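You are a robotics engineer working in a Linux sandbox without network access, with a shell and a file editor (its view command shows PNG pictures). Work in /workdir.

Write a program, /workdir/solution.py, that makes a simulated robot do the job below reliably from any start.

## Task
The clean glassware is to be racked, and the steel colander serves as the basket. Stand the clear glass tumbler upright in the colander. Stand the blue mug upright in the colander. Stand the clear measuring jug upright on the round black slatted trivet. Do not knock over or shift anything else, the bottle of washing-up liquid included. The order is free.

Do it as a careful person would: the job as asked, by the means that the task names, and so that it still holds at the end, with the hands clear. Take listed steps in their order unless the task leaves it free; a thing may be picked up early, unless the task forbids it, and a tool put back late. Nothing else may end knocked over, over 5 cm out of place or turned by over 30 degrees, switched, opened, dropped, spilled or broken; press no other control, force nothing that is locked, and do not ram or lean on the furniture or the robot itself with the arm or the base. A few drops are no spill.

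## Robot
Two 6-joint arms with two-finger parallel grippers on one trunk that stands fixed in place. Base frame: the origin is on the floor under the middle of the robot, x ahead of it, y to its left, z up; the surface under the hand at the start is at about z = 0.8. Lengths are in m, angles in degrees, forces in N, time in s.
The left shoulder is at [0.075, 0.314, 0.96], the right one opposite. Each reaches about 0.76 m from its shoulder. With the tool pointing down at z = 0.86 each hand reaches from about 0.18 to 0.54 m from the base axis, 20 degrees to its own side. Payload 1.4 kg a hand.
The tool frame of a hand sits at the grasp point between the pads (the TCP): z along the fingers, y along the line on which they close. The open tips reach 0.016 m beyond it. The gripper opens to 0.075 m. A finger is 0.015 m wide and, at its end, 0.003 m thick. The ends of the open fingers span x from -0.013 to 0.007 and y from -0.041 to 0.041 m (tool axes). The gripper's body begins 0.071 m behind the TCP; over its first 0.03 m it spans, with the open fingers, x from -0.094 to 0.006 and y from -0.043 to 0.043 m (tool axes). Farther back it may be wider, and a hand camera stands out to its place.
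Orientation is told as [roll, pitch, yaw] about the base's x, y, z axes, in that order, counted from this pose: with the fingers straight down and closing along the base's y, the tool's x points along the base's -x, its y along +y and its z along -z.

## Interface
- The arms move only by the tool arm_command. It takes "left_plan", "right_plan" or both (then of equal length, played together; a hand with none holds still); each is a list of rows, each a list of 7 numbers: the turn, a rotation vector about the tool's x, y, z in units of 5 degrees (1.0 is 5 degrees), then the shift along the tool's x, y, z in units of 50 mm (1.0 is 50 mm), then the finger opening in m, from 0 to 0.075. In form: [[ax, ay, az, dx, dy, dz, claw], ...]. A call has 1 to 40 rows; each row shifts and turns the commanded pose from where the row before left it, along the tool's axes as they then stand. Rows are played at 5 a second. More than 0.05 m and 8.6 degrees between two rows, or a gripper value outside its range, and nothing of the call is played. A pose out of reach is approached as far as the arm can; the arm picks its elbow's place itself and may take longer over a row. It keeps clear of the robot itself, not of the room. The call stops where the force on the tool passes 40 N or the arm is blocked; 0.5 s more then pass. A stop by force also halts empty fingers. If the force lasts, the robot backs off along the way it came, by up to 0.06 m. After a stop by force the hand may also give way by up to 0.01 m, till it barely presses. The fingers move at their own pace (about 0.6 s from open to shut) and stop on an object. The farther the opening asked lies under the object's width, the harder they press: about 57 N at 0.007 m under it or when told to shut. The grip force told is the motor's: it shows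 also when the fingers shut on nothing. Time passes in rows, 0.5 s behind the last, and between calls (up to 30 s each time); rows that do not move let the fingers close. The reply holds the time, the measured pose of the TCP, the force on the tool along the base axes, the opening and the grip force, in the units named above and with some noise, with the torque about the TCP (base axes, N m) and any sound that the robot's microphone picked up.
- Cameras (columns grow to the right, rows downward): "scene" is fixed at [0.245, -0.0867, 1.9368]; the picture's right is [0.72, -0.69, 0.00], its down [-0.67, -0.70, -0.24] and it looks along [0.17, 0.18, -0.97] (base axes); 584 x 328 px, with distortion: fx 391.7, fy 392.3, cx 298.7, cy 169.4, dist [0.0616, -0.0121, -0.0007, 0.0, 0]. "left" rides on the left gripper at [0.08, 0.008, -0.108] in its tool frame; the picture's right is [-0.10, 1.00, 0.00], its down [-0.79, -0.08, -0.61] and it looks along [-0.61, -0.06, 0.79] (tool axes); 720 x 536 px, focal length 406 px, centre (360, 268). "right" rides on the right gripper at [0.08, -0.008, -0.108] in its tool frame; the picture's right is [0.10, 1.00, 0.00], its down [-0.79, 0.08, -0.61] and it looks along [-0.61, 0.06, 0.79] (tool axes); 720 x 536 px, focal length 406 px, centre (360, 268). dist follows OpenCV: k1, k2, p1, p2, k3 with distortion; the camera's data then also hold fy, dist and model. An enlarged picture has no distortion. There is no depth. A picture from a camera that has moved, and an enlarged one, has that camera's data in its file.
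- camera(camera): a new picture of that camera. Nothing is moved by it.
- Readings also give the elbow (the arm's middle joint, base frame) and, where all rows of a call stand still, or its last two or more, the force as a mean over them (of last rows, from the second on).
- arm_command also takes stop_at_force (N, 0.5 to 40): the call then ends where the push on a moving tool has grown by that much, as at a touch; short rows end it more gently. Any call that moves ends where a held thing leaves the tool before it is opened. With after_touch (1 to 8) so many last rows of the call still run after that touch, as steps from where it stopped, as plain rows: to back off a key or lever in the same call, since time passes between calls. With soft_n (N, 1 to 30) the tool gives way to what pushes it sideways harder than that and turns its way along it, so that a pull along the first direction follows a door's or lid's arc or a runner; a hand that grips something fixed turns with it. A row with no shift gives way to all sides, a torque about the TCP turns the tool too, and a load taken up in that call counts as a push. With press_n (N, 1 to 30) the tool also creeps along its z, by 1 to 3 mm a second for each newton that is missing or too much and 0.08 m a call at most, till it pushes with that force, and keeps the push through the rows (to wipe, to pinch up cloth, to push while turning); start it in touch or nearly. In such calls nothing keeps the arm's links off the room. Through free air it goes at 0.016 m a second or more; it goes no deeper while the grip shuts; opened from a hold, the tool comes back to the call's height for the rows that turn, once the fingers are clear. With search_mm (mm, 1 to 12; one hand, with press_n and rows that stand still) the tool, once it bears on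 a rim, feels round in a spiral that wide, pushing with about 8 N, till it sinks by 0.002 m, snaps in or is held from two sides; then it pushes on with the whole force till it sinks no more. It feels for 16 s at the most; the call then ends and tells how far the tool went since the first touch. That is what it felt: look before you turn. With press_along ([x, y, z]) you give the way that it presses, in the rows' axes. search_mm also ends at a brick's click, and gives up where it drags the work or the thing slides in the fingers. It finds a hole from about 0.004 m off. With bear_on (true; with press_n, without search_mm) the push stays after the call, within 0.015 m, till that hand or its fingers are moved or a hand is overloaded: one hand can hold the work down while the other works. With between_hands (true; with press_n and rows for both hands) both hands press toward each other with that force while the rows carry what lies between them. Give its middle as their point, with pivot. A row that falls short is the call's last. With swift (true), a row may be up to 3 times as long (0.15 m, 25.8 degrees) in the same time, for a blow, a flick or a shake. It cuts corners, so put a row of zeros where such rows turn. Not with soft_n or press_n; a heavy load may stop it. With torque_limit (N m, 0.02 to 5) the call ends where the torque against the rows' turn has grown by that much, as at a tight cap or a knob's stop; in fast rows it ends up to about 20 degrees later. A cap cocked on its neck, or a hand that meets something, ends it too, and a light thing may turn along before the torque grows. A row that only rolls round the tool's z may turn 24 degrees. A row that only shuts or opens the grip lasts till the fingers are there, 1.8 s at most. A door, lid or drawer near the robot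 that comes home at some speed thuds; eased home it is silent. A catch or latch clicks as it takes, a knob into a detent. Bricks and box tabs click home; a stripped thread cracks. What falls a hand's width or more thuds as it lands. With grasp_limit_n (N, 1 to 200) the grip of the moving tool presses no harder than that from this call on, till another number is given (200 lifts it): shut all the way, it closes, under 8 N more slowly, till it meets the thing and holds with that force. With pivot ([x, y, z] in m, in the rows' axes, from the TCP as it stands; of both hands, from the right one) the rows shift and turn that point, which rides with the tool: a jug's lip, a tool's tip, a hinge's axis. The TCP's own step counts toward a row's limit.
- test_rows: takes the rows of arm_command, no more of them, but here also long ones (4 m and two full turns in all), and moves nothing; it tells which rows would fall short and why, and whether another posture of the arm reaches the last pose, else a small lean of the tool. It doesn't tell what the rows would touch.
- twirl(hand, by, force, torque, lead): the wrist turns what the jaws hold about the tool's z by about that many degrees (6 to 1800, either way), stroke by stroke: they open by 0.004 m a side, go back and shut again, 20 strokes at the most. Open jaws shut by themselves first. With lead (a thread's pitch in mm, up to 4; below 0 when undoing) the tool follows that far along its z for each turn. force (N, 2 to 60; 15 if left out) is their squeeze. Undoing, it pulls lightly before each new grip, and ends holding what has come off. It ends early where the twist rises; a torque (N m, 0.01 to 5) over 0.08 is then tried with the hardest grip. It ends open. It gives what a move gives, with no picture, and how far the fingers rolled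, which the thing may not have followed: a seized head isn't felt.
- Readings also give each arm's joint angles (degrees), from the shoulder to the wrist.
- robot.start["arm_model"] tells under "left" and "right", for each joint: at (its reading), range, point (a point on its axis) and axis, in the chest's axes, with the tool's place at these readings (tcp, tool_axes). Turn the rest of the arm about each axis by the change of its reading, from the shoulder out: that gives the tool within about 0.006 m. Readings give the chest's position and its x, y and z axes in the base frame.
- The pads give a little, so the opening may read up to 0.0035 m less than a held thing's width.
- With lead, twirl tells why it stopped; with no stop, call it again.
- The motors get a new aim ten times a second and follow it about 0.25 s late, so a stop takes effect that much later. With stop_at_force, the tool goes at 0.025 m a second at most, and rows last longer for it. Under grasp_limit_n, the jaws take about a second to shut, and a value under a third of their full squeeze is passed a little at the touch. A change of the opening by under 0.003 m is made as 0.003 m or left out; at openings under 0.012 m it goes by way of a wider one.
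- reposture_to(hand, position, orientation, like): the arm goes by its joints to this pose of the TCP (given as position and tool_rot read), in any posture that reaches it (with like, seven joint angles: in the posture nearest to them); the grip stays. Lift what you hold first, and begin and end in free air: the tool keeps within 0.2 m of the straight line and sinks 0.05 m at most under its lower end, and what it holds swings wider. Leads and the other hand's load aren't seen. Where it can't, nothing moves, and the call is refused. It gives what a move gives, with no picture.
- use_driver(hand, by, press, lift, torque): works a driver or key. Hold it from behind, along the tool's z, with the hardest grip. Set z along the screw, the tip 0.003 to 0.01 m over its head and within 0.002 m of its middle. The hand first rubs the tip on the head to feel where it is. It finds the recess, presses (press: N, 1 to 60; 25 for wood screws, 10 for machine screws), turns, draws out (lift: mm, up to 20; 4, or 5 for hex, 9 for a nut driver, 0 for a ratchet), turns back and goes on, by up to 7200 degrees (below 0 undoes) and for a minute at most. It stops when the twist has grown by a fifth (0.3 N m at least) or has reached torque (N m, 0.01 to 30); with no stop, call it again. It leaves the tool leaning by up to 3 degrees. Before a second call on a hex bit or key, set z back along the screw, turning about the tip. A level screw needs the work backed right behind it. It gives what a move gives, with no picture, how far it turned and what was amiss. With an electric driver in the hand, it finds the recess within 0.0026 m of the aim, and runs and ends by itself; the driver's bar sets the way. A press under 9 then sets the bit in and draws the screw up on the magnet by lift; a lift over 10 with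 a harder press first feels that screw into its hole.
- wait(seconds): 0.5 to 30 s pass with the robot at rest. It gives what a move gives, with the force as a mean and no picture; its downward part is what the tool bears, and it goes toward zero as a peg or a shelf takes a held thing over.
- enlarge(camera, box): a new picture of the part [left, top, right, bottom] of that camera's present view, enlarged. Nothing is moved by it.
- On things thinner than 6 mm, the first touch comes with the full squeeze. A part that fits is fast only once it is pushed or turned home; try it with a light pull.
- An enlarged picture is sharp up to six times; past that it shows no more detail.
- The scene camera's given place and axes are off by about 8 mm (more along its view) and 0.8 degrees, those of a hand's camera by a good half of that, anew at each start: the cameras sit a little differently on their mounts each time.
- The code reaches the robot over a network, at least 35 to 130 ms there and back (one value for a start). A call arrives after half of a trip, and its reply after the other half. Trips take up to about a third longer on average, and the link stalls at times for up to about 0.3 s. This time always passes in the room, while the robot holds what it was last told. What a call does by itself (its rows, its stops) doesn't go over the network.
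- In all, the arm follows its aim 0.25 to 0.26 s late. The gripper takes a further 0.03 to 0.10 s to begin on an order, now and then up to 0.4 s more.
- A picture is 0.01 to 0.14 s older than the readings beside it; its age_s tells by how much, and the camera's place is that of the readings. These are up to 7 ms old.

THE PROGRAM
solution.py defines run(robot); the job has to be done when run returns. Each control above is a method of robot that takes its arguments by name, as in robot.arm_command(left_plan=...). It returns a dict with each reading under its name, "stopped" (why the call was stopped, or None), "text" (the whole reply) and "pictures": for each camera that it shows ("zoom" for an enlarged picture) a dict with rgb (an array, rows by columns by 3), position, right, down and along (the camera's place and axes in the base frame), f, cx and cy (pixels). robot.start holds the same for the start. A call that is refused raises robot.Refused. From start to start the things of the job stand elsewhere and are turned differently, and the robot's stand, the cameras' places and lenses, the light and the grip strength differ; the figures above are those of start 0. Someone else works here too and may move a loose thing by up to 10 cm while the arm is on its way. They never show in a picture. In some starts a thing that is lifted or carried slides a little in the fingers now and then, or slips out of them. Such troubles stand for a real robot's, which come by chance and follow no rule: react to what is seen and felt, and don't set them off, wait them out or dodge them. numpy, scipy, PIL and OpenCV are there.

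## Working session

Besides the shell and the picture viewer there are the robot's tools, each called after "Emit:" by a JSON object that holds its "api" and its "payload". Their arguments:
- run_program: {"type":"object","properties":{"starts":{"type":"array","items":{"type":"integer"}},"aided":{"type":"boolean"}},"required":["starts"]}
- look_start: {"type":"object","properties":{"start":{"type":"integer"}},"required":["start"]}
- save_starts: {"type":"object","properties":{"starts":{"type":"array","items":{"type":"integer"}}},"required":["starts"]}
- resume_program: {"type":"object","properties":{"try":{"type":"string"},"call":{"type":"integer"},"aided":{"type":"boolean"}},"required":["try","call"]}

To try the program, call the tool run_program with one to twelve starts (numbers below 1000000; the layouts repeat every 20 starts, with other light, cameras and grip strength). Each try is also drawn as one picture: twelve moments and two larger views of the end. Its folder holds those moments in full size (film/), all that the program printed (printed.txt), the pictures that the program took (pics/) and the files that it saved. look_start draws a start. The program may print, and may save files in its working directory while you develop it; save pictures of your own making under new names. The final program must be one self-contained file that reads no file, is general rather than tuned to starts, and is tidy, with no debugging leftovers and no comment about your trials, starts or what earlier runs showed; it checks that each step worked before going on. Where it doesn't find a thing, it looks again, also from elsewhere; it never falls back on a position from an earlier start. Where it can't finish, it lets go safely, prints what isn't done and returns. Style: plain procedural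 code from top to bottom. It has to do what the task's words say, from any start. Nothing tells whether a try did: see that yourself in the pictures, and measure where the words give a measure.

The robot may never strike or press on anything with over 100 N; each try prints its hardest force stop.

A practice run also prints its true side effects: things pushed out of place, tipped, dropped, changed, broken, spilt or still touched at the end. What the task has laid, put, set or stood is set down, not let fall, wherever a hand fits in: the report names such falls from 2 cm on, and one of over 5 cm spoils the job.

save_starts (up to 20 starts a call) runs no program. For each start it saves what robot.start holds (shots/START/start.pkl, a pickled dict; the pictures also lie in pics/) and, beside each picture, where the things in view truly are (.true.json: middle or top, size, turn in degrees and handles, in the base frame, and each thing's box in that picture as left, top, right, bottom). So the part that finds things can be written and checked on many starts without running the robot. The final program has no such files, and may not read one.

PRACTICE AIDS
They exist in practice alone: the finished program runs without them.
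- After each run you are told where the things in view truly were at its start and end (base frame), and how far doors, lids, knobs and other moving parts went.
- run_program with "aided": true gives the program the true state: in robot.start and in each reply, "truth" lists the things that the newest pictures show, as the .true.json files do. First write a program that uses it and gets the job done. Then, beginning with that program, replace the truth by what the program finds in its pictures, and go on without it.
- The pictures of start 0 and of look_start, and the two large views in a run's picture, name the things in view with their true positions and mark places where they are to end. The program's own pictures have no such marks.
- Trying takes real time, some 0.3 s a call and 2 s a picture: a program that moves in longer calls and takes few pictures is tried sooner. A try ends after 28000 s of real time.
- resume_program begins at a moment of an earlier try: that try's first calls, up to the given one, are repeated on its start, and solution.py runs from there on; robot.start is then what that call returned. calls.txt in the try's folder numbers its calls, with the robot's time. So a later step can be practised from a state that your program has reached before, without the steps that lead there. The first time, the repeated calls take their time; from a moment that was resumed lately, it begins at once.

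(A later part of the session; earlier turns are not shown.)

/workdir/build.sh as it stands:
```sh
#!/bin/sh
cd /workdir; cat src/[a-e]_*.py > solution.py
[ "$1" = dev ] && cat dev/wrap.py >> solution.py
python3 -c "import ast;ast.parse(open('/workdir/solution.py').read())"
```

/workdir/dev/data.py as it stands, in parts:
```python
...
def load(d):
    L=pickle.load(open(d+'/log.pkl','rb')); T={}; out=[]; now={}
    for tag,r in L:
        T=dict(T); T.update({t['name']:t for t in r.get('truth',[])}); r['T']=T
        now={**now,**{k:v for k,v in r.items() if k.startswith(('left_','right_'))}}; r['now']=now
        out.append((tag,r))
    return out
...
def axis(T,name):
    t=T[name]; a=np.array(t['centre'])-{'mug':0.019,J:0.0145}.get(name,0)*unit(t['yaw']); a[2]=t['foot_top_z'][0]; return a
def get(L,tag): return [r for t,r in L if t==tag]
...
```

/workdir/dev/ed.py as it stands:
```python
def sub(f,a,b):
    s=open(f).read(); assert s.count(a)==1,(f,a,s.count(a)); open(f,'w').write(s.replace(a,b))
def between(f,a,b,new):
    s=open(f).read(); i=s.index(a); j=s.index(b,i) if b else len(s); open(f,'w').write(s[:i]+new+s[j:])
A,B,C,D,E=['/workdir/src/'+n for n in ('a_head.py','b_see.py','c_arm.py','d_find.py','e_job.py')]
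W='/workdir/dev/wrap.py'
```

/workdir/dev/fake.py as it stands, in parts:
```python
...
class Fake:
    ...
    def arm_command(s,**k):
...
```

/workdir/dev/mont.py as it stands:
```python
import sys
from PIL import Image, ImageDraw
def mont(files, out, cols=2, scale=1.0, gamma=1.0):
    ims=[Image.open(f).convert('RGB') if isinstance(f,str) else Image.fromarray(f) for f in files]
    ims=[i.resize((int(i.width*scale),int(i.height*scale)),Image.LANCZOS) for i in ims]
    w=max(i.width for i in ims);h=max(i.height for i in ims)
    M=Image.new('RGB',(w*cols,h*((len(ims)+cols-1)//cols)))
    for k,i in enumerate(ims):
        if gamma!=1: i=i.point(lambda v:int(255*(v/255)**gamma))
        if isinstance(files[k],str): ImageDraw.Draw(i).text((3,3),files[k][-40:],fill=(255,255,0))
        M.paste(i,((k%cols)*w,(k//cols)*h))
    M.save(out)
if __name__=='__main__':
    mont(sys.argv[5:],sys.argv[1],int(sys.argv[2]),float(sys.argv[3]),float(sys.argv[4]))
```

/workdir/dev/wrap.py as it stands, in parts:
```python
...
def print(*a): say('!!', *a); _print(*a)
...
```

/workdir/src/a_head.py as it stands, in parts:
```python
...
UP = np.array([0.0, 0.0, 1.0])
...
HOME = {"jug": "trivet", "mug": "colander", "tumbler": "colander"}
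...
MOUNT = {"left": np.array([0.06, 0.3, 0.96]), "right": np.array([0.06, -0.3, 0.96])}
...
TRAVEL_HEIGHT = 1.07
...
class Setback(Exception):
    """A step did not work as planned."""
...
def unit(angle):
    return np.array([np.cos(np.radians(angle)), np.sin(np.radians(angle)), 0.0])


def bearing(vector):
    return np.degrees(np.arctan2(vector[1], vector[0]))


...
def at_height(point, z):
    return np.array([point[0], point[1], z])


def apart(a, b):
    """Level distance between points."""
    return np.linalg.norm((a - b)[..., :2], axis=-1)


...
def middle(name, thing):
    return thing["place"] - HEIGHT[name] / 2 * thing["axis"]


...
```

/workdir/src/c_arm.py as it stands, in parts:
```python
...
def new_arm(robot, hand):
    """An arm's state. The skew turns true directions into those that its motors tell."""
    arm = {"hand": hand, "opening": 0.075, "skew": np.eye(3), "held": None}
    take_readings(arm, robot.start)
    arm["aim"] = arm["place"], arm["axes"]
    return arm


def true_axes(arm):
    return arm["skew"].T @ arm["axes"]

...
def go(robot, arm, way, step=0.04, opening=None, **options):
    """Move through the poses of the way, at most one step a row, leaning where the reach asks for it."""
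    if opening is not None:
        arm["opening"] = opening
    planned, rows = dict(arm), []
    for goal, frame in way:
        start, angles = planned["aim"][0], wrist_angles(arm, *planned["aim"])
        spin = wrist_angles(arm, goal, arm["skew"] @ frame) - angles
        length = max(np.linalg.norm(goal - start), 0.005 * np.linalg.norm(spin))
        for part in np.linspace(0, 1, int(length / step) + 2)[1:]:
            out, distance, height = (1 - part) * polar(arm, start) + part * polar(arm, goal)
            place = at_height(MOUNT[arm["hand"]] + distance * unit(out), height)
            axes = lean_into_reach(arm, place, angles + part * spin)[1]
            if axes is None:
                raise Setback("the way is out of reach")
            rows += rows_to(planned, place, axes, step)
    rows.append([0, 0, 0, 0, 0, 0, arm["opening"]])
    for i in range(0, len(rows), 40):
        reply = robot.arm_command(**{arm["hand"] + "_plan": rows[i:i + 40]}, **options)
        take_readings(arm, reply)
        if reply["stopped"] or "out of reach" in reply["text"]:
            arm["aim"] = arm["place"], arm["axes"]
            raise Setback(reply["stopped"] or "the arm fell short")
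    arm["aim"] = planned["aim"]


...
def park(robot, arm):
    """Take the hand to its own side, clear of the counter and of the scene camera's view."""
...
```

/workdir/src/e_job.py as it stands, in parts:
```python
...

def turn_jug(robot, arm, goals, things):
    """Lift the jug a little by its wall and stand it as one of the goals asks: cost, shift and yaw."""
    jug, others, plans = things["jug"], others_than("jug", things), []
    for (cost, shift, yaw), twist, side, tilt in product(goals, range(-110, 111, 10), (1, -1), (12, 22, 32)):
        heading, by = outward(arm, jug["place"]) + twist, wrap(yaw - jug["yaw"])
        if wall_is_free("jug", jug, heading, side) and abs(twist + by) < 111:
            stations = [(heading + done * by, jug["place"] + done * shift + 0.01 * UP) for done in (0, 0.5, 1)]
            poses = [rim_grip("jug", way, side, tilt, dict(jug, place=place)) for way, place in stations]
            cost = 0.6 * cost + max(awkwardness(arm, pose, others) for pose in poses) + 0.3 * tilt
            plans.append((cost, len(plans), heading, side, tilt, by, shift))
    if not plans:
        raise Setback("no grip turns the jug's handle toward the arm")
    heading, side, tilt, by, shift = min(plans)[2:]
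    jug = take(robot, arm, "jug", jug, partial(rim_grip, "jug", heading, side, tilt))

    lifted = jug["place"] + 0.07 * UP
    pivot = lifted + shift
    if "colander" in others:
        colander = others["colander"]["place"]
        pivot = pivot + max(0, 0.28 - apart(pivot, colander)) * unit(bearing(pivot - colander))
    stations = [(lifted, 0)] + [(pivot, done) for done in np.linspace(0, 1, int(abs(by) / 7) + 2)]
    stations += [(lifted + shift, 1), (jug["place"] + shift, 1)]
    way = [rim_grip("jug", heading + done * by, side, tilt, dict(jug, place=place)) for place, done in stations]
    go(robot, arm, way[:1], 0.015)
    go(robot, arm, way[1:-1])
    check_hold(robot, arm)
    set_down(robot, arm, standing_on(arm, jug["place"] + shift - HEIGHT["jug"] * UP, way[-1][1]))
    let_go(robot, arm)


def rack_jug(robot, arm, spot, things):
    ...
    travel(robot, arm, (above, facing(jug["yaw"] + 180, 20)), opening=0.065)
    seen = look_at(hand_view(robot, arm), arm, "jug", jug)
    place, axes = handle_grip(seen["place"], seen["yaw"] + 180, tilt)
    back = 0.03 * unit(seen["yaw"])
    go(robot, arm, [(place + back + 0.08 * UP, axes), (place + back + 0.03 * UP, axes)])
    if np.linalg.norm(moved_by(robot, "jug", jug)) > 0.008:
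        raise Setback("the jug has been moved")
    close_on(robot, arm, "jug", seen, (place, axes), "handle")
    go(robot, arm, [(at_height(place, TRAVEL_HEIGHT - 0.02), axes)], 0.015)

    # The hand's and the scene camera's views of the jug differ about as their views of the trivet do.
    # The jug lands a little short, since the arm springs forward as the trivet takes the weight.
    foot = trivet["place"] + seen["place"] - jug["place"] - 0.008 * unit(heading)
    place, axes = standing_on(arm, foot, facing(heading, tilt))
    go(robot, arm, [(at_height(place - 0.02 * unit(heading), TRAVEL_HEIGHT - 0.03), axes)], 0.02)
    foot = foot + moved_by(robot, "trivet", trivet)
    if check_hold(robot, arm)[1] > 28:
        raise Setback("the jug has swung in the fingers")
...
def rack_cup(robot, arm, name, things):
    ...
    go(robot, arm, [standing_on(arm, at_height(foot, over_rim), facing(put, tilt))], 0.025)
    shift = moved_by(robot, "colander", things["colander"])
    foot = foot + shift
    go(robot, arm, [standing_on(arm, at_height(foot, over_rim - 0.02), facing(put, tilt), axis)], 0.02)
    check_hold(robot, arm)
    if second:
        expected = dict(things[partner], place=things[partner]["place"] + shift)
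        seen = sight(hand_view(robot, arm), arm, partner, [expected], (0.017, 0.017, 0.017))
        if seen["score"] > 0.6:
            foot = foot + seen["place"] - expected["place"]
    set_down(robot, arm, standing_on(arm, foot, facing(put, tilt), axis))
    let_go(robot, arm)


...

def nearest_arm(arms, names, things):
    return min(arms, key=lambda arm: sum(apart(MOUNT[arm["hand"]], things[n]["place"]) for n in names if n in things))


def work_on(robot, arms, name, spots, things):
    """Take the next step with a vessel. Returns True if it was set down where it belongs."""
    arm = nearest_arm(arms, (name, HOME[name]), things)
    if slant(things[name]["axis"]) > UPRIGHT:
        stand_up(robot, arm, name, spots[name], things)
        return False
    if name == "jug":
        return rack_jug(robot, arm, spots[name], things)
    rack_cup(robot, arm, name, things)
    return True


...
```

Emit:
{"api": "run_program", "payload": {"starts": [0], "aided": true}}

```text
start 0: the program ran to its end; ended at 28 s after 11 calls; force stops 0; side effects: none; picture: runs/017_start0/film.png
truly, at the start (base frame, m): tumbler middle [0.553, 0.335, 0.846], turned 161.0 degrees; colander middle [0.443, 0.043, 0.862], turned 173.0 degrees; mug middle [0.391, 0.348, 0.847], turned -1.0 degrees; measuring jug middle [0.437, -0.254, 0.872], turned 60.0 degrees; trivet middle [0.72, -0.08, 0.809], turned -90.0 degrees; washing-up liquid middle [0.868, 0.07, 0.912], turned 49.0 degrees; cup of peas middle [0.63, -0.24, 0.838], turned -90.0 degrees; cup of sweetcorn middle [0.755, -0.285, 0.838], turned -90.0 degrees; top counter unit drawer middle [0.56, 0.605, 0.684], slid to 0.0 (shut 0.0, open 0.475); right burner knob middle [0.639, 0.432, 0.851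], turned to 0.0 degrees (shut 0.0, open 160.0); second counter unit drawer middle [0.56, 0.605, 0.562], slid to 0.0 (shut 0.0, open 0.475)
truly, at the end (base frame, m): tumbler middle [0.553, 0.335, 0.846], turned 161.0 degrees; colander middle [0.443, 0.043, 0.862], turned 173.0 degrees; mug middle [0.391, 0.348, 0.847], turned -1.0 degrees; measuring jug middle [0.437, -0.254, 0.872], turned 60.0 degrees; trivet middle [0.72, -0.08, 0.809], turned -90.0 degrees; washing-up liquid middle [0.868, 0.07, 0.912], turned 49.0 degrees
truly, parts that move: top counter unit drawer slides from 0 (shut) to 475 (open) mm: 0 at the start, 0 to 0 on the way, 0 at the end; right burner knob turns from 0 (shut) to 160 (open) degrees: 0 at the start, 0 to 0 on the way, 0 at the end; second counter unit drawer slides from 0 (shut) to 475 (open) mm: 0 at the start, 0 to 0 on the way, 0 at the end
['time_s: 13.3', 'right_position: [0.5571, -0.2993, 1.1014]', 'right_tool_rot: [0.0, -36.9, 0.0]', "right hand out of reach, approached as far as the arm can: row 2 (row 2: the arm can't take that pose from this posture; short by 0.031 m and 2.0 degrees)"]
[ 0.154 -0.558  1.067] [ 0.152 -0.554  1.07 ]
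['time_s: 18.1', 'right_position: [0.1537, -0.5562, 1.069]', 'right_tool_rot: [-0.3, -15.1, -70.1]', 'right_force: [1.5, 1.0, -1.4]', 'right_moment: [-0.1, 0.01, -0.05]', 'right_width: 0.0751', 'right_grip_force: 0.1', 'right_joint angles: [-69.7, -0.7, 0.0, 83.9, 81.7, 90.4, 0.3]', 'right_elbow: [0.066, -0.3159, 1.2238]', 'chest position: [0.0002, -0.0001, 0.9598]', 'chest axes: [[1.0, 0.0, 0.0], [0.0, 1.0, 0.0], [0.0, 0.0, 1.0]]']
['time_s: 22.6', 'right_position: [0.5602, -0.3011, 1.1012]', 'right_tool_rot: [0.1, -37.3, -0.1]', "right hand out of reach, approached as far as the arm can: row 2 (row 2: the arm can't take that pose from this posture; short by 0.029 m and 2.0 degrees)"]
time_s: 23.4
left_position: [0.1539, 0.554, 1.0698]
left_tool_rot: [0.1, -14.7, 69.5]
left_force: [0.9, 2.1, 1.9]
left_moment: [-0.01, 0.03, -0.05]
left_width: 0.0751
left_grip_force: 0.1
left_joint angles: [-69.7, -0.8, 0.0, 83.8, 82.3, 90.1, -0.1]
left_elbow: [0.0663, 0.315, 1.224]
right_position: [0.5607, -0.3013, 1.0998]
right_tool_rot: [0.1, -37.1, -0.2]
right_force: [-3.1, -0.2, -2.1]
right_moment: [-0.01, -0.05, 0.0]
right_width: 0.0751
right_grip_force: 0.0
right_joint angles: [-0.2, 42.6, 0.0, 20.7, 79.6, 89.9, 0.0]
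right_elbow: [0.259, -0.3011, 1.1539]
chest position: [0.0002, -0.0001, 0.9598]
chest axes: [[1.0, 0.0, 0.0], [0.0, 1.0, 0.0], [0.0, 0.0, 1.0]]
[ 0.154 -0.557  1.069] [ 0.152 -0.554  1.07 ]
['time_s: 28.0', 'right_position: [0.1539, -0.5571, 1.0696]', 'right_tool_rot: [-0.1, -15.1, -70.0]', 'right_force: [0.4, -3.1, 2.7]', 'right_moment: [0.02, 0.02, 0.0]', 'right_width: 0.0751', 'right_grip_force: 0.1', 'right_joint angles: [-69.9, -0.6, 0.0, 83.7, 81.8, 90.1, 0.1]', 'right_elbow: [0.066, -0.3161, 1.2242]', 'chest position: [0.0002, -0.0001, 0.9598]', 'chest axes: [[1.0, 0.0, 0.0], [0.0, 1.0, 0.0], [0.0, 0.0, 1.0]]']
END jug off 0.345 z 0.799 tilt 0; mug off 0.313 z 0.799 tilt 0; tumbler off 0.312 z 0.800 tilt 0; m-t 0.181
```

```bash
cd /workdir; python3 - <<'E'
import sys,json,glob; sys.path.insert(0,'dev')
import numpy as np
from data import axis,J
np.set_printoptions(precision=3,suppress=True)
for k in range(20):
    T={}
    for f in glob.glob(f'shots/{k}/pics/*.true.json'):
        j=json.load(open(f)); j=j if isinstance(j,list) else j.get('things',j)
        T.update({t['name']:t for t in j})
    j=axis(T,J)[:2]; c=axis(T,'colander')[:2]; t=axis(T,'trivet')[:2]
    o={n:np.array(T[n]['centre'][:2]) for n in T if n.startswith('cup of')}
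    q=j+0.25*(t-j); d=np.linalg.norm(q-c); q=q+max(0,0.26-d)*(q-c)/d
    print(k,j,'j-c %.3f j-t %.3f c-t %.3f q-c %.3f'%(np.linalg.norm(j-c),np.linalg.norm(j-t),np.linalg.norm(c-t),d),q-j,[(n[7:10],round(np.linalg.norm(p-j),3),round(np.linalg.norm(p-q),3)) for n,p in o.items()])
print([(n,T[n]['size']) for n in o])
E
```

```text
0 [ 0.43  -0.267] j-c 0.310 j-t 0.345 c-t 0.303 q-c 0.270 [0.073 0.047] [('pea', np.float64(0.202), np.float64(0.129)), ('swe', np.float64(0.326), np.float64(0.261))]
1 [ 0.384 -0.183] j-c 0.323 j-t 0.339 c-t 0.325 q-c 0.289 [0.075 0.039] [('pea', np.float64(0.196), np.float64(0.129)), ('swe', np.float64(0.325), np.float64(0.262))]
2 [ 0.462 -0.282] j-c 0.285 j-t 0.300 c-t 0.256 q-c 0.246 [0.066 0.024] [('pea', np.float64(0.168), np.float64(0.107))]
3 [ 0.426 -0.286] j-c 0.254 j-t 0.380 c-t 0.308 q-c 0.212 [0.095 0.002] [('pea', np.float64(0.204), np.float64(0.11)), ('swe', np.float64(0.333), np.float64(0.24))]
4 [ 0.483 -0.22 ] j-c 0.327 j-t 0.344 c-t 0.256 q-c 0.272 [0.072 0.047] [('pea', np.float64(0.199), np.float64(0.126))]
5 [ 0.474 -0.259] j-c 0.307 j-t 0.346 c-t 0.312 q-c 0.269 [0.074 0.045] [('pea', np.float64(0.207), np.float64(0.135))]
6 [ 0.524 -0.286] j-c 0.322 j-t 0.275 c-t 0.311 q-c 0.296 [0.057 0.039] [('pea', np.float64(0.156), np.float64(0.108))]
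7 [ 0.471 -0.162] j-c 0.263 j-t 0.282 c-t 0.256 q-c 0.231 [0.066 0.004] [('pea', np.float64(0.161), np.float64(0.098)), ('swe', np.float64(0.293), np.float64(0.231))]
8 [ 0.447 -0.26 ] j-c 0.314 j-t 0.327 c-t 0.256 q-c 0.265 [0.068 0.045] [('pea', np.float64(0.185), np.float64(0.118)), ('swe', np.float64(0.309), np.float64(0.25))]
9 [ 0.403 -0.214] j-c 0.281 j-t 0.357 c-t 0.250 q-c 0.225 [0.078 0.004] [('pea', np.float64(0.228), np.float64(0.152)), ('swe', np.float64(0.359), np.float64(0.284))]
10 [ 0.487 -0.285] j-c 0.303 j-t 0.323 c-t 0.316 q-c 0.273 [0.071 0.039] [('pea', np.float64(0.193), np.float64(0.13))]
11 [ 0.429 -0.179] j-c 0.374 j-t 0.387 c-t 0.340 q-c 0.325 [0.089 0.038] [('pea', np.float64(0.251), np.float64(0.169))]
12 [ 0.469 -0.315] j-c 0.278 j-t 0.312 c-t 0.285 q-c 0.245 [0.068 0.032] [('pea', np.float64(0.163), np.float64(0.094))]
13 [ 0.442 -0.181] j-c 0.287 j-t 0.316 c-t 0.256 q-c 0.244 [0.07  0.021] [('pea', np.float64(0.188), np.float64(0.121))]
14 [ 0.433 -0.205] j-c 0.264 j-t 0.313 c-t 0.256 q-c 0.224 [ 0.073 -0.005] [('pea', np.float64(0.201), np.float64(0.128)), ('swe', np.float64(0.332), np.float64(0.261))]
15 [ 0.49  -0.246] j-c 0.296 j-t 0.283 c-t 0.256 q-c 0.259 [0.058 0.04 ] [('pea', np.float64(0.14), np.float64(0.089))]
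16 [ 0.4   -0.227] j-c 0.295 j-t 0.372 c-t 0.269 q-c 0.239 [0.083 0.017] [('pea', np.float64(0.231), np.float64(0.15)), ('swe', np.float64(0.36), np.float64(0.282))]
17 [ 0.42  -0.252] j-c 0.273 j-t 0.324 c-t 0.301 q-c 0.243 [0.078 0.013] [('pea', np.float64(0.214), np.float64(0.142)), ('swe', np.float64(0.345), np.float64(0.275))]
18 [ 0.445 -0.277] j-c 0.247 j-t 0.352 c-t 0.277 q-c 0.204 [ 0.087 -0.012] [('pea', np.float64(0.235), np.float64(0.148)), ('swe', np.float64(0.364), np.float64(0.277))]
19 [ 0.389 -0.329] j-c 0.347 j-t 0.386 c-t 0.256 q-c 0.280 [0.083 0.05 ] [('pea', np.float64(0.244), np.float64(0.159)), ('swe', np.float64(0.366), np.float64(0.289))]
[('cup of peas', [0.096, 0.094, 0.075]), ('cup of sweetcorn', [0.096, 0.094, 0.075])]
```

```bash
cd /workdir; cp -r src /tmp/src_v3; python3 - <<'E'
exec(open('dev/ed.py').read())
sub(C,'''            arm["aim"] = arm["place"], arm["axes"]
            raise Setback(reply["stopped"] or "the arm fell short")
''','''            arm["aim"] = arm["place"], arm["axes"]
            if not reply["stopped"]:  # as after a stop, the next rows are to count from where the hand is
                robot.reposture_to(hand=hand, position=reply[hand + "_position"],
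                                   orientation=reply[hand + "_tool_rot"], like=reply[hand + "_joint angles"])
            raise Setback(reply["stopped"] or "the arm fell short")
''')
sub(C,'''    planned, rows = dict(arm), []
''','''    hand, planned, rows = arm["hand"], dict(arm), []
''')
sub(C,'''robot.arm_command(**{arm["hand"] + "_plan"''','''robot.arm_command(**{hand + "_plan"''')
sub(E,'''def nearest_arm(arms, names, things):
    return min(arms, key=lambda arm: sum(apart(MOUNT[arm["hand"]], things[n]["place"]) for n in names if n in things))


''','')
sub(E,'''    arm = nearest_arm(arms, (name, HOME[name]), things)
''','''    between = (spots[name] + things[name]["place"] + things[HOME[name]]["place"]) / 3
    arm, idle = sorted(arms, key=lambda arm: apart(MOUNT[arm["hand"]], between))
    park(robot, idle)
''')
sub(E,'''        if seen["score"] > 0.6:
''','''        if seen["score"] > 0.6 and np.linalg.norm(seen["place"] - expected["place"]) < 0.02:
''')
sub(E,'''    pivot = lifted + shift
    if "colander" in others:
        colander = others["colander"]["place"]
        pivot = pivot + max(0, 0.28 - apart(pivot, colander)) * unit(bearing(pivot - colander))
''','''    pivot = off_colander(lifted + shift, 0.28, others)
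''')
sub(E,'''def turn_jug(''','''def off_colander(place, room, things):
    """A place, moved out to at least that far from the colander's middle."""
    if "colander" not in things:
        return place
    colander = things["colander"]["place"]
    return place + max(0, room - apart(place, colander)) * unit(bearing(place - colander))


def turn_jug(''')
sub(E,'''    go(robot, arm, [(at_height(place, TRAVEL_HEIGHT - 0.02), axes)], 0.015)
''','''    inward = np.clip(apart(racked, jug["place"]) - 0.27, 0, 0.08) * unit(bearing(racked - jug["place"]))
    inward = off_colander(jug["place"] + inward, 0.25, others) - jug["place"]  # away from the counter's edge
    go(robot, arm, [(place + 0.029 * UP, axes), (at_height(place + inward, TRAVEL_HEIGHT - 0.02), axes)], 0.015)
''')
E
python3 dev/fake.py 2>&1 | cut -c1-230
```

```text
0 172s cpu 2.9 | jug r42 d28 ro82 ti12 g61 > r31 d-176 ro73 ti12 g90 L0 | jug r30 d-145 ro42 ti40 g28 > r60 d-162 ro0 ti40 g29 L0 | mug r32 d89 ro26 ti20 g43 > r47 d66 ro2 ti20 g25 L0 | tum r49 d104 ro4 ti20 g47 > r42 d77 ro0 ti18
1 174s cpu 2.7 | jug r39 d-23 ro64 ti12 g94 > r30 d-125 ro34 ti12 g94 L0 | jug r26 d-160 ro0 ti40 g14 > r58 d-156 ro0 ti40 g71 L0 | mug r28 d-62 ro17 ti20 g27 > r38 d-145 ro13 ti20 g13 L0 | tum r37 d101 ro15 ti20 g47 > r34 d86 ro2
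2 182s cpu 2.5 | jug r44 d56 ro54 ti12 g45 > r35 d164 ro54 ti12 g48 L0 | jug r32 d-163 ro19 ti40 g29 > r59 d-146 ro21 ti40 g31 L0 | mug r46 d-32 ro83 ti20 g3 > r54 d-144 ro5 ti20 g10 L0 | tum r42 d99 ro15 ti20 g47 > r49 d76 ro2 ti
3 176s cpu 2.5 | jug r40 d-51 ro55 ti12 g61 > r35 d-106 ro4 ti12 g94 L0 | jug r31 d-133 ro66 ti46 g54 > r63 d-148 ro14 ti46 g31 L0 | mug r33 d89 ro16 ti20 g42 > r52 d69 ro8 ti20 g25 L0 | tum r46 d95 ro4 ti20 g47 > r47 d70 ro1 ti18
4 176s cpu 2.8 | jug r38 d-142 ro45 ti12 g94 > r45 d-60 ro38 ti12 g94 L0 | jug r34 d-169 ro0 ti52 g40 > r66 d-149 ro8 ti52 g24 L0 | mug r34 d102 ro6 ti20 g35 > r54 d78 ro2 ti20 g25 L0 | tum r43 d99 ro24 ti20 g47 > r48 d88 ro2 ti18
5 177s cpu 3.7 | jug r46 d-38 ro63 ti12 g94 > r37 d-147 ro44 ti12 g94 L0 | jug r33 d-174 ro0 ti49 g28 > r65 d-163 ro0 ti49 g31 L0 | mug r42 d-1 ro83 ti20 g36 > r50 d-140 ro4 ti20 g10 L0 | tum r46 d96 ro4 ti20 g47 > r45 d80 ro1 ti1
6 170s cpu 2.7 | jug r42 d-142 ro34 ti12 g94 > r48 d-72 ro35 ti12 g94 L0 | jug r38 d-178 ro0 ti40 g71 > r61 d-166 ro0 ti40 g42 L0 | mug r34 d74 ro25 ti20 g53 > r51 d78 ro8 ti20 g25 L0 | tum r55 d95 ro4 ti20 g47 > r46 d79 ro1 ti18 
7 134s cpu 1.4 | jug r36 d166 ro41 ti43 g33 > r62 d-148 ro10 ti43 g27 L0 | mug r33 d101 ro26 ti20 g43 > r49 d75 ro2 ti20 g25 L0 | tum r48 d98 ro24 ti20 g47 > r44 d86 ro1 ti18 g-11 L3
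8 174s cpu 2.6 | jug r44 d-7 ro91 ti12 g85 > r37 d-107 ro2 ti12 g94 L0 | jug r31 d-144 ro40 ti40 g46 > r60 d-147 ro15 ti40 g29 L0 | mug r35 d-81 ro25 ti20 g27 > r51 d-139 ro4 ti20 g10 L0 | tum r50 d100 ro4 ti20 g47 > r46 d81 ro1 t
9 175s cpu 2.4 | jug r41 d1 ro91 ti12 g43 > r33 d-105 ro7 ti12 g94 L0 | jug r28 d-136 ro44 ti43 g23 > r62 d-140 ro20 ti43 g28 L0 | mug r38 d134 ro15 ti20 g53 > r52 d70 ro2 ti20 g25 L0 | tum r41 d97 ro5 ti20 g47 > r46 d81 ro1 ti18 
10 140s cpu 1.3 | jug r36 d146 ro46 ti46 g56 > r63 d-167 ro0 ti46 g36 L0 | mug r37 d88 ro25 ti20 g53 > r52 d77 ro8 ti20 g25 L0 | tum r50 d91 ro4 ti20 g47 > r47 d77 ro1 ti18 g-11 L3
11 173s cpu 1.7 | jug r44 d-15 ro73 ti12 g94 > r33 d-157 ro69 ti12 g94 L0 | jug r35 d-102 ro92 ti55 g62 > r68 d-160 ro0 ti55 g72 L0 | mug r39 d122 ro5 ti20 g53 > r49 d85 ro2 ti20 g25 L0 | tum r53 d100 ro13 ti20 g47 > r43 d96 ro1 t
12 175s cpu 3.7 | jug r36 d-155 ro44 ti12 g68 > r44 d-67 ro43 ti12 g94 L0 | jug r32 d178 ro0 ti40 g25 > r59 d-151 ro15 ti40 g22 L0 | mug r31 d72 ro36 ti20 g44 > r52 d69 ro8 ti20 g25 L0 | tum r45 d96 ro4 ti20 g47 > r47 d70 ro1 ti18
13 168s cpu 2.9 | jug r36 d-116 ro23 ti12 g94 > r41 d-72 ro21 ti12 g94 L0 | jug r32 d-148 ro19 ti43 g33 > r62 d-148 ro10 ti43 g27 L0 | mug r38 d59 ro64 ti20 g42 > r49 d85 ro8 ti20 g25 L0 | tum r47 d104 ro14 ti20 g47 > r44 d86 ro1 
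14 176s cpu 1.5 | jug r40 d-59 ro36 ti12 g69 > r33 d-168 ro77 ti12 g70 L0 | jug r35 d-106 ro83 ti40 g71 > r60 d-147 ro15 ti40 g29 L0 | mug r36 d18 ro84 ti20 g41 > r51 d80 ro8 ti20 g25 L0 | tum r49 d96 ro4 ti20 g47 > r46 d81 ro1 ti
15 137s cpu 1.1 | jug r35 d178 ro11 ti40 g47 > r60 d-147 ro15 ti40 g29 L0 | mug r31 d116 ro4 ti20 g43 > r52 d60 ro12 ti20 g25 L0 | tum r48 d96 ro4 ti20 g47 > r46 d81 ro1 ti18 g-11 L3
16 172s cpu 2.9 | jug r36 d95 ro28 ti12 g43 > r31 d151 ro27 ti12 g56 L0 | jug r26 d-168 ro0 ti43 g7 > r62 d-152 ro10 ti43 g23 L0 | mug r40 d132 ro15 ti20 g53 > r52 d70 ro2 ti20 g25 L0 | tum r44 d95 ro4 ti20 g47 > r46 d81 ro1 ti18 
17 172s cpu 2.7 | jug r33 d141 ro22 ti12 g43 > r36 d107 ro12 ti12 g25 L0 | jug r29 d-142 ro42 ti40 g23 > r58 d-166 ro0 ti40 g29 L0 | mug r40 d-19 ro74 ti20 g50 > r49 d-145 ro4 ti20 g10 L0 | tum r49 d95 ro4 ti20 g47 > r44 d75 ro1 t
18 210s cpu 3.3 | jug r39 d-90 ro18 ti12 g87 > r33 d-177 ro76 ti12 g61 L0 | jug r40 d-80 ro27 ti12 g78 > r37 d-110 ro2 ti12 g94 L0 | jug r31 d-147 ro40 ti49 g36 > r63 d-139 ro24 ti49 g29 L0 | mug r49 d2 ro83 ti20 g9 > r54 d92 ro28
19 179s cpu 1.8 | jug r39 d-8 ro99 ti12 g94 > r28 d-153 ro37 ti12 g94 L0 | jug r24 d175 ro0 ti40 g14 > r59 d-146 ro21 ti40 g31 L0 | mug r40 d61 ro34 ti20 g25 > r54 d75 ro8 ti20 g25 L0 | tum r48 d93 ro4 ti20 g47 > r49 d76 ro2 ti18 
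```

```bash
cd /workdir; ./build.sh dev
```

```text
(no output)
```

Emit:
{"api": "run_program", "payload": {"starts": [62,100,103,104,106,108,110,112,114,117], "aided": true}}

```text
start 62: the program ran to its end; ended at 273 s after 174 calls; force stops 0; side effects: none; picture: runs/018_start62/film.png
truly, at the start (base frame, m): tumbler middle [0.468, 0.367, 0.846], turned 149.0 degrees; colander middle [0.5, 0.0, 0.862], turned -90.0 degrees; mug middle [0.478, 0.231, 0.847], turned 84.0 degrees; measuring jug middle [0.462, -0.268, 0.872], turned 89.0 degrees; trivet middle [0.72, -0.13, 0.809], turned -90.0 degrees; washing-up liquid middle [0.888, 0.032, 0.912], turned 56.0 degrees; top counter unit drawer middle [0.56, 0.555, 0.684], slid to 0.0 (shut 0.0, open 0.475); cup of peas middle [0.63, -0.29, 0.838], turned -90.0 degrees; right burner knob middle [0.639, 0.382, 0.851], turned to 0.0 degrees (shut 0.0, open 160.0); left burner knob middle [0.639, 0.75, 0.851], turned to 0.0 degrees (shut 0.0, open 160.0); second counter unit drawer middle [0.56, 0.555, 0.562], slid to 0.0 (shut 0.0, open 0.475)
truly, at the end (base frame, m): tumbler middle [0.485, 0.043, 0.892], turned 118.0 degrees; colander middle [0.5, 0.0, 0.862], turned -90.0 degrees; mug middle [0.528, -0.029, 0.871], turned -9.0 degrees; measuring jug middle [0.711, -0.128, 0.89], turned -144.0 degrees; trivet middle [0.72, -0.13, 0.809], turned -90.0 degrees; washing-up liquid middle [0.888, 0.032, 0.912], turned 56.0 degrees
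truly, parts that move: top counter unit drawer slides from 0 (shut) to 475 (open) mm: 0 at the start, 0 to 0 on the way, 0 at the end; right burner knob turns from 0 (shut) to 160 (open) degrees: 0 at the start, 0 to 0 on the way, 0 at the end; left burner knob turns from 0 (shut) to 160 (open) degrees: 0 at the start, 0 to 0 on the way, 0 at the end; second counter unit drawer slides from 0 (shut) to 475 (open) mm: 0 at the start, 0 to 0 on the way, 0 at the end; dial turns from 0 (shut) to 355 (open) degrees: 0 at the start, 0 to 0 on the way, 0 at the end
Setback: the jug has been moved
END jug off 0.011 z 0.818 tilt 0; mug off 0.028 z 0.824 tilt 4; tumbler off 0.046 z 0.846 tilt 1; m-t 0.073

start 100: the simulator could not run this start; take another

start 103: the program ran to its end; ended at 259 s after 176 calls; force stops 0; side effects: none; picture: runs/018_start103/film.png
truly, at the start (base frame, m): tumbler middle [0.526, 0.263, 0.846], turned 116.0 degrees; colander middle [0.452, -0.033, 0.862], turned -4.0 degrees; mug middle [0.374, 0.289, 0.847], turned -161.0 degrees; measuring jug middle [0.429, -0.3, 0.872], turned -78.0 degrees; trivet middle [0.754, -0.093, 0.809], turned -92.0 degrees; washing-up liquid middle [0.827, 0.048, 0.912], turned -166.0 degrees; cup of peas middle [0.63, -0.29, 0.838], turned -90.0 degrees; cup of sweetcorn middle [0.755, -0.335, 0.838], turned -90.0 degrees; right burner knob middle [0.639, 0.382, 0.851], turned to 0.0 degrees (shut 0.0, open 160.0); top counter unit drawer middle [0.56, 0.555, 0.684], slid to 0.0 (shut 0.0, open 0.475)
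truly, at the end (base frame, m): tumbler middle [0.447, 0.013, 0.893], turned 85.0 degrees; colander middle [0.452, -0.033, 0.862], turned -4.0 degrees; mug middle [0.439, -0.056, 0.871], turned 164.0 degrees; measuring jug middle [0.755, -0.103, 0.89], turned -148.0 degrees; trivet middle [0.754, -0.093, 0.809], turned -92.0 degrees; washing-up liquid middle [0.827, 0.048, 0.912], turned -166.0 degrees
truly, parts that move: right burner knob turns from 0 (shut) to 160 (open) degrees: 0 at the start, 0 to 0 on the way, 0 at the end; top counter unit drawer slides from 0 (shut) to 475 (open) mm: 0 at the start, 0 to 0 on the way, 0 at the end; dial turns from 0 (shut) to 355 (open) degrees: 0 at the start, 0 to 0 on the way, 0 at the end
Setback: the fingers met something on their way in
END jug off 0.013 z 0.818 tilt 0; mug off 0.029 z 0.824 tilt 4; tumbler off 0.046 z 0.847 tilt 1; m-t 0.075

start 104: the program ran to its end; ended at 256 s after 170 calls; force stops 0; side effects: none; picture: runs/018_start104/film.png
truly, at the start (base frame, m): tumbler middle [0.459, 0.442, 0.846], turned -178.0 degrees; colander middle [0.55, 0.1, 0.862], turned -90.0 degrees; mug middle [0.417, 0.322, 0.847], turned 21.0 degrees; measuring jug middle [0.479, -0.206, 0.872], turned 108.0 degrees; trivet middle [0.77, -0.03, 0.809], turned -90.0 degrees; washing-up liquid middle [0.791, 0.124, 0.912], turned 160.0 degrees; cup of peas middle [0.68, -0.19, 0.838], turned -90.0 degrees; top counter unit drawer middle [0.61, 0.655, 0.684], slid to 0.0 (shut 0.0, open 0.475); right burner knob middle [0.689, 0.482, 0.851], turned to 0.0 degrees (shut 0.0, open 160.0)
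truly, at the end (base frame, m): tumbler middle [0.53, 0.14, 0.892], turned 151.0 degrees; colander middle [0.55, 0.1, 0.862], turned -90.0 degrees; mug middle [0.579, 0.07, 0.872], turned -10.0 degrees; measuring jug middle [0.761, -0.041, 0.89], turned -142.0 degrees; trivet middle [0.77, -0.03, 0.809], turned -90.0 degrees; washing-up liquid middle [0.791, 0.124, 0.912], turned 160.0 degrees
truly, parts that move: top counter unit drawer slides from 0 (shut) to 475 (open) mm: 0 at the start, 0 to 0 on the way, 0 at the end; right burner knob turns from 0 (shut) to 160 (open) degrees: 0 at the start, 0 to 0 on the way, 0 at the end; dial turns from 0 (shut) to 355 (open) degrees: 0 at the start, 0 to 0 on the way, 0 at the end
Setback: the jug has been moved
END jug off 0.003 z 0.818 tilt 0; mug off 0.029 z 0.825 tilt 7; tumbler off 0.045 z 0.846 tilt 3; m-t 0.073

start 106: the program ran to its end; ended at 220 s after 162 calls; force stops 0; side effects: none; picture: runs/018_start106/film.png
truly, at the start (base frame, m): tumbler middle [0.611, 0.256, 0.846], turned -135.0 degrees; colander middle [0.486, 0.033, 0.862], turned 2.0 degrees; mug middle [0.413, 0.262, 0.847], turned -22.0 degrees; measuring jug middle [0.519, -0.273, 0.872], turned 112.0 degrees; trivet middle [0.751, -0.13, 0.809], turned -177.0 degrees; washing-up liquid middle [0.807, 0.046, 0.912], turned 19.0 degrees; cup of peas middle [0.68, -0.29, 0.838], turned -90.0 degrees; right burner knob middle [0.689, 0.382, 0.851], turned to 0.0 degrees (shut 0.0, open 160.0); top counter unit drawer middle [0.61, 0.555, 0.684], slid to 0.0 (shut 0.0, open 0.475)
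truly, at the end (base frame, m): tumbler middle [0.476, 0.079, 0.893], turned -165.0 degrees; colander middle [0.486, 0.033, 0.862], turned 2.0 degrees; mug middle [0.508, -0.001, 0.871], turned -21.0 degrees; measuring jug middle [0.754, -0.125, 0.89], turned -170.0 degrees; trivet middle [0.751, -0.13, 0.809], turned -177.0 degrees; washing-up liquid middle [0.807, 0.046, 0.912], turned 19.0 degrees
truly, parts that move: right burner knob turns from 0 (shut) to 160 (open) degrees: 0 at the start, 0 to 0 on the way, 0 at the end; top counter unit drawer slides from 0 (shut) to 475 (open) mm: 0 at the start, 0 to 0 on the way, 0 at the end; dial turns from 0 (shut) to 355 (open) degrees: 0 at the start, 0 to 0 on the way, 0 at the end
END jug off 0.019 z 0.818 tilt 0; mug off 0.028 z 0.824 tilt 4; tumbler off 0.047 z 0.847 tilt 2; m-t 0.075

start 108: the program ran to its end; ended at 466 s after 264 calls; force stops 0; side effects: jug tipped; tumbler broken; tumbler was dropped, not set down; jug was dropped, not set down; picture: runs/018_start108/film.png
truly, at the start (base frame, m): tumbler middle [0.562, 0.305, 0.846], turned -68.0 degrees; colander middle [0.5, 0.05, 0.862], turned -90.0 degrees; mug middle [0.409, 0.312, 0.847], turned 81.0 degrees; measuring jug middle [0.457, -0.27, 0.872], turned -44.0 degrees; trivet middle [0.72, -0.08, 0.809], turned -90.0 degrees; washing-up liquid middle [0.772, 0.073, 0.912], turned 163.0 degrees; cup of peas middle [0.63, -0.24, 0.838], turned -90.0 degrees; top counter unit drawer middle [0.56, 0.605, 0.684], slid to 0.0 (shut 0.0, open 0.475); right burner knob middle [0.639, 0.432, 0.851], turned to 0.0 degrees (shut 0.0, open 160.0); cup of sweetcorn middle [0.755, -0.285, 0.838], turned -90.0 degrees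; second counter unit drawer middle [0.56, 0.605, 0.562], slid to 0.0 (shut 0.0, open 0.475); left burner knob middle [0.639, 0.8, 0.851], turned to 0.0 degrees (shut 0.0, open 160.0)
truly, at the end (base frame, m): tumbler middle [8.101, -44.154, -59.997], turned 2.0 degrees; colander middle [0.5, 0.05, 0.862], turned -90.0 degrees; mug middle [0.508, 0.031, 0.869], turned 16.0 degrees; measuring jug middle [0.206, -0.59, 0.048], turned -14.0 degrees; trivet middle [0.72, -0.08, 0.809], turned -90.0 degrees; washing-up liquid middle [0.772, 0.073, 0.912], turned 163.0 degrees
truly, parts that move: top counter unit drawer slides from 0 (shut) to 475 (open) mm: 0 at the start, 0 to 0 on the way, 0 at the end; right burner knob turns from 0 (shut) to 160 (open) degrees: 0 at the start, 0 to 0 on the way, -0 at the end; second counter unit drawer slides from 0 (shut) to 475 (open) mm: 0 at the start, 0 to 0 on the way, 0 at the end; left burner knob turns from 0 (shut) to 160 (open) degrees: 0 at the start, 0 to 0 on the way, 0 at the end; dial turns from 0 (shut) to 355 (open) degrees: 0 at the start, 0 to 0 on the way, 0 at the end
Setback: stopped in row 6 (right hand): the held thing left the tool; the commanded pose is now the measured one
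Setback: the jug isn't where it was seen before
Setback: the jug isn't where it was seen before
Setback: the jug isn't where it was seen before
Setback: the jug isn't where it was seen before
Setback: the jug isn't where it was seen before
Setback: stopped in row 14 (left hand): the held thing left the tool; the commanded pose is now the measured one
Setback: the tumbler lies where the hand can't get at it
Setback: the tumbler lies where the hand can't get at it
Setback: the tumbler lies where the hand can't get at it
Setback: the tumbler lies where the hand can't get at it
Setback: the tumbler lies where the hand can't get at it
Setback: the tumbler isn't where it was seen before
Not done: the jug is not seen standing at the trivet.
Not done: the tumbler is not seen standing at the colander.
END jug off 0.732 z -0.024 tilt 86; mug off 0.026 z 0.822 tilt 0; tumbler off 44.853 z -60.043 tilt 86; m-t 44.831

start 110: the program ran to its end; ended at 186 s after 130 calls; force stops 0; side effects: none; picture: runs/018_start110/film.png
truly, at the start (base frame, m): tumbler middle [0.56, 0.225, 0.846], turned -42.0 degrees; colander middle [0.491, 0.018, 0.862], turned 7.0 degrees; mug middle [0.435, 0.349, 0.847], turned -9.0 degrees; measuring jug middle [0.475, -0.277, 0.872], turned 146.0 degrees; trivet middle [0.77, -0.13, 0.809], turned -90.0 degrees; washing-up liquid middle [0.842, 0.028, 0.912], turned 145.0 degrees; right burner knob middle [0.689, 0.382, 0.851], turned to 0.0 degrees (shut 0.0, open 160.0); cup of peas middle [0.68, -0.29, 0.838], turned -90.0 degrees; top counter unit drawer middle [0.61, 0.555, 0.684], slid to 0.0 (shut 0.0, open 0.475)
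truly, at the end (base frame, m): tumbler middle [0.493, 0.064, 0.892], turned -68.0 degrees; colander middle [0.491, 0.018, 0.862], turned 7.0 degrees; mug middle [0.507, -0.018, 0.871], turned -23.0 degrees; measuring jug middle [0.747, -0.134, 0.89], turned -166.0 degrees; trivet middle [0.77, -0.13, 0.809], turned -90.0 degrees; washing-up liquid middle [0.842, 0.028, 0.912], turned 145.0 degrees
truly, parts that move: right burner knob turns from 0 (shut) to 160 (open) degrees: 0 at the start, 0 to 0 on the way, 0 at the end; top counter unit drawer slides from 0 (shut) to 475 (open) mm: 0 at the start, 0 to 0 on the way, 0 at the end; dial turns from 0 (shut) to 355 (open) degrees: 0 at the start, 0 to 0 on the way, 0 at the end
END jug off 0.009 z 0.818 tilt 0; mug off 0.029 z 0.824 tilt 4; tumbler off 0.046 z 0.846 tilt 2; m-t 0.075

start 112: the simulator could not run this start; take another

start 114: the program ran to its end; ended at 250 s after 176 calls; force stops 0; side effects: none; picture: runs/018_start114/film.png
truly, at the start (base frame, m): tumbler middle [0.549, 0.273, 0.846], turned -49.0 degrees; colander middle [0.5, 0.05, 0.862], turned -90.0 degrees; mug middle [0.378, 0.305, 0.847], turned 131.0 degrees; measuring jug middle [0.447, -0.204, 0.872], turned 3.0 degrees; trivet middle [0.72, -0.08, 0.809], turned -90.0 degrees; washing-up liquid middle [0.831, 0.102, 0.912], turned -76.0 degrees; cup of peas middle [0.63, -0.24, 0.838], turned -90.0 degrees; cup of sweetcorn middle [0.755, -0.285, 0.838], turned -90.0 degrees; right burner knob middle [0.639, 0.432, 0.851], turned to 0.0 degrees (shut 0.0, open 160.0); top counter unit drawer middle [0.56, 0.605, 0.684], slid to 0.0 (shut 0.0, open 0.475)
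truly, at the end (base frame, m): tumbler middle [0.496, 0.098, 0.894], turned -94.0 degrees; colander middle [0.5, 0.05, 0.862], turned -90.0 degrees; mug middle [0.489, 0.03, 0.871], turned 161.0 degrees; measuring jug middle [0.721, -0.086, 0.89], turned -146.0 degrees; trivet middle [0.72, -0.08, 0.809], turned -90.0 degrees; washing-up liquid middle [0.831, 0.102, 0.912], turned -76.0 degrees
truly, parts that move: right burner knob turns from 0 (shut) to 160 (open) degrees: 0 at the start, 0 to 0 on the way, 0 at the end; top counter unit drawer slides from 0 (shut) to 475 (open) mm: 0 at the start, 0 to 0 on the way, 0 at the end; dial turns from 0 (shut) to 355 (open) degrees: 0 at the start, 0 to 0 on the way, 0 at the end
Setback: the jug has been moved
END jug off 0.013 z 0.818 tilt 0; mug off 0.027 z 0.824 tilt 2; tumbler off 0.048 z 0.848 tilt 3; m-t 0.075

start 117: the program ran to its end; ended at 225 s after 158 calls; force stops 0; side effects: none; picture: runs/018_start117/film.png
truly, at the start (base frame, m): tumbler middle [0.549, 0.256, 0.846], turned -141.0 degrees; colander middle [0.458, 0.018, 0.862], turned -1.0 degrees; mug middle [0.408, 0.382, 0.847], turned 142.0 degrees; measuring jug middle [0.415, -0.266, 0.872], turned -109.0 degrees; trivet middle [0.72, -0.13, 0.809], turned -90.0 degrees; washing-up liquid middle [0.771, 0.057, 0.912], turned 117.0 degrees; cup of peas middle [0.63, -0.29, 0.838], turned -90.0 degrees; cup of sweetcorn middle [0.755, -0.335, 0.838], turned -90.0 degrees; right burner knob middle [0.639, 0.382, 0.851], turned to 0.0 degrees (shut 0.0, open 160.0); top counter unit drawer middle [0.56, 0.555, 0.684], slid to 0.0 (shut 0.0, open 0.475)
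truly, at the end (base frame, m): tumbler middle [0.468, 0.063, 0.892], turned -165.0 degrees; colander middle [0.458, 0.018, 0.862], turned -1.0 degrees; mug middle [0.47, -0.006, 0.872], turned 12.0 degrees; measuring jug middle [0.717, -0.133, 0.89], turned -165.0 degrees; trivet middle [0.72, -0.13, 0.809], turned -90.0 degrees; washing-up liquid middle [0.771, 0.057, 0.912], turned 117.0 degrees
truly, parts that move: right burner knob turns from 0 (shut) to 160 (open) degrees: 0 at the start, 0 to 0 on the way, 0 at the end; top counter unit drawer slides from 0 (shut) to 475 (open) mm: 0 at the start, 0 to 0 on the way, 0 at the end; dial turns from 0 (shut) to 355 (open) degrees: 0 at the start, 0 to 0 on the way, 0 at the end
END jug off 0.011 z 0.818 tilt 0; mug off 0.029 z 0.825 tilt 4; tumbler off 0.046 z 0.846 tilt 3; m-t 0.075
```

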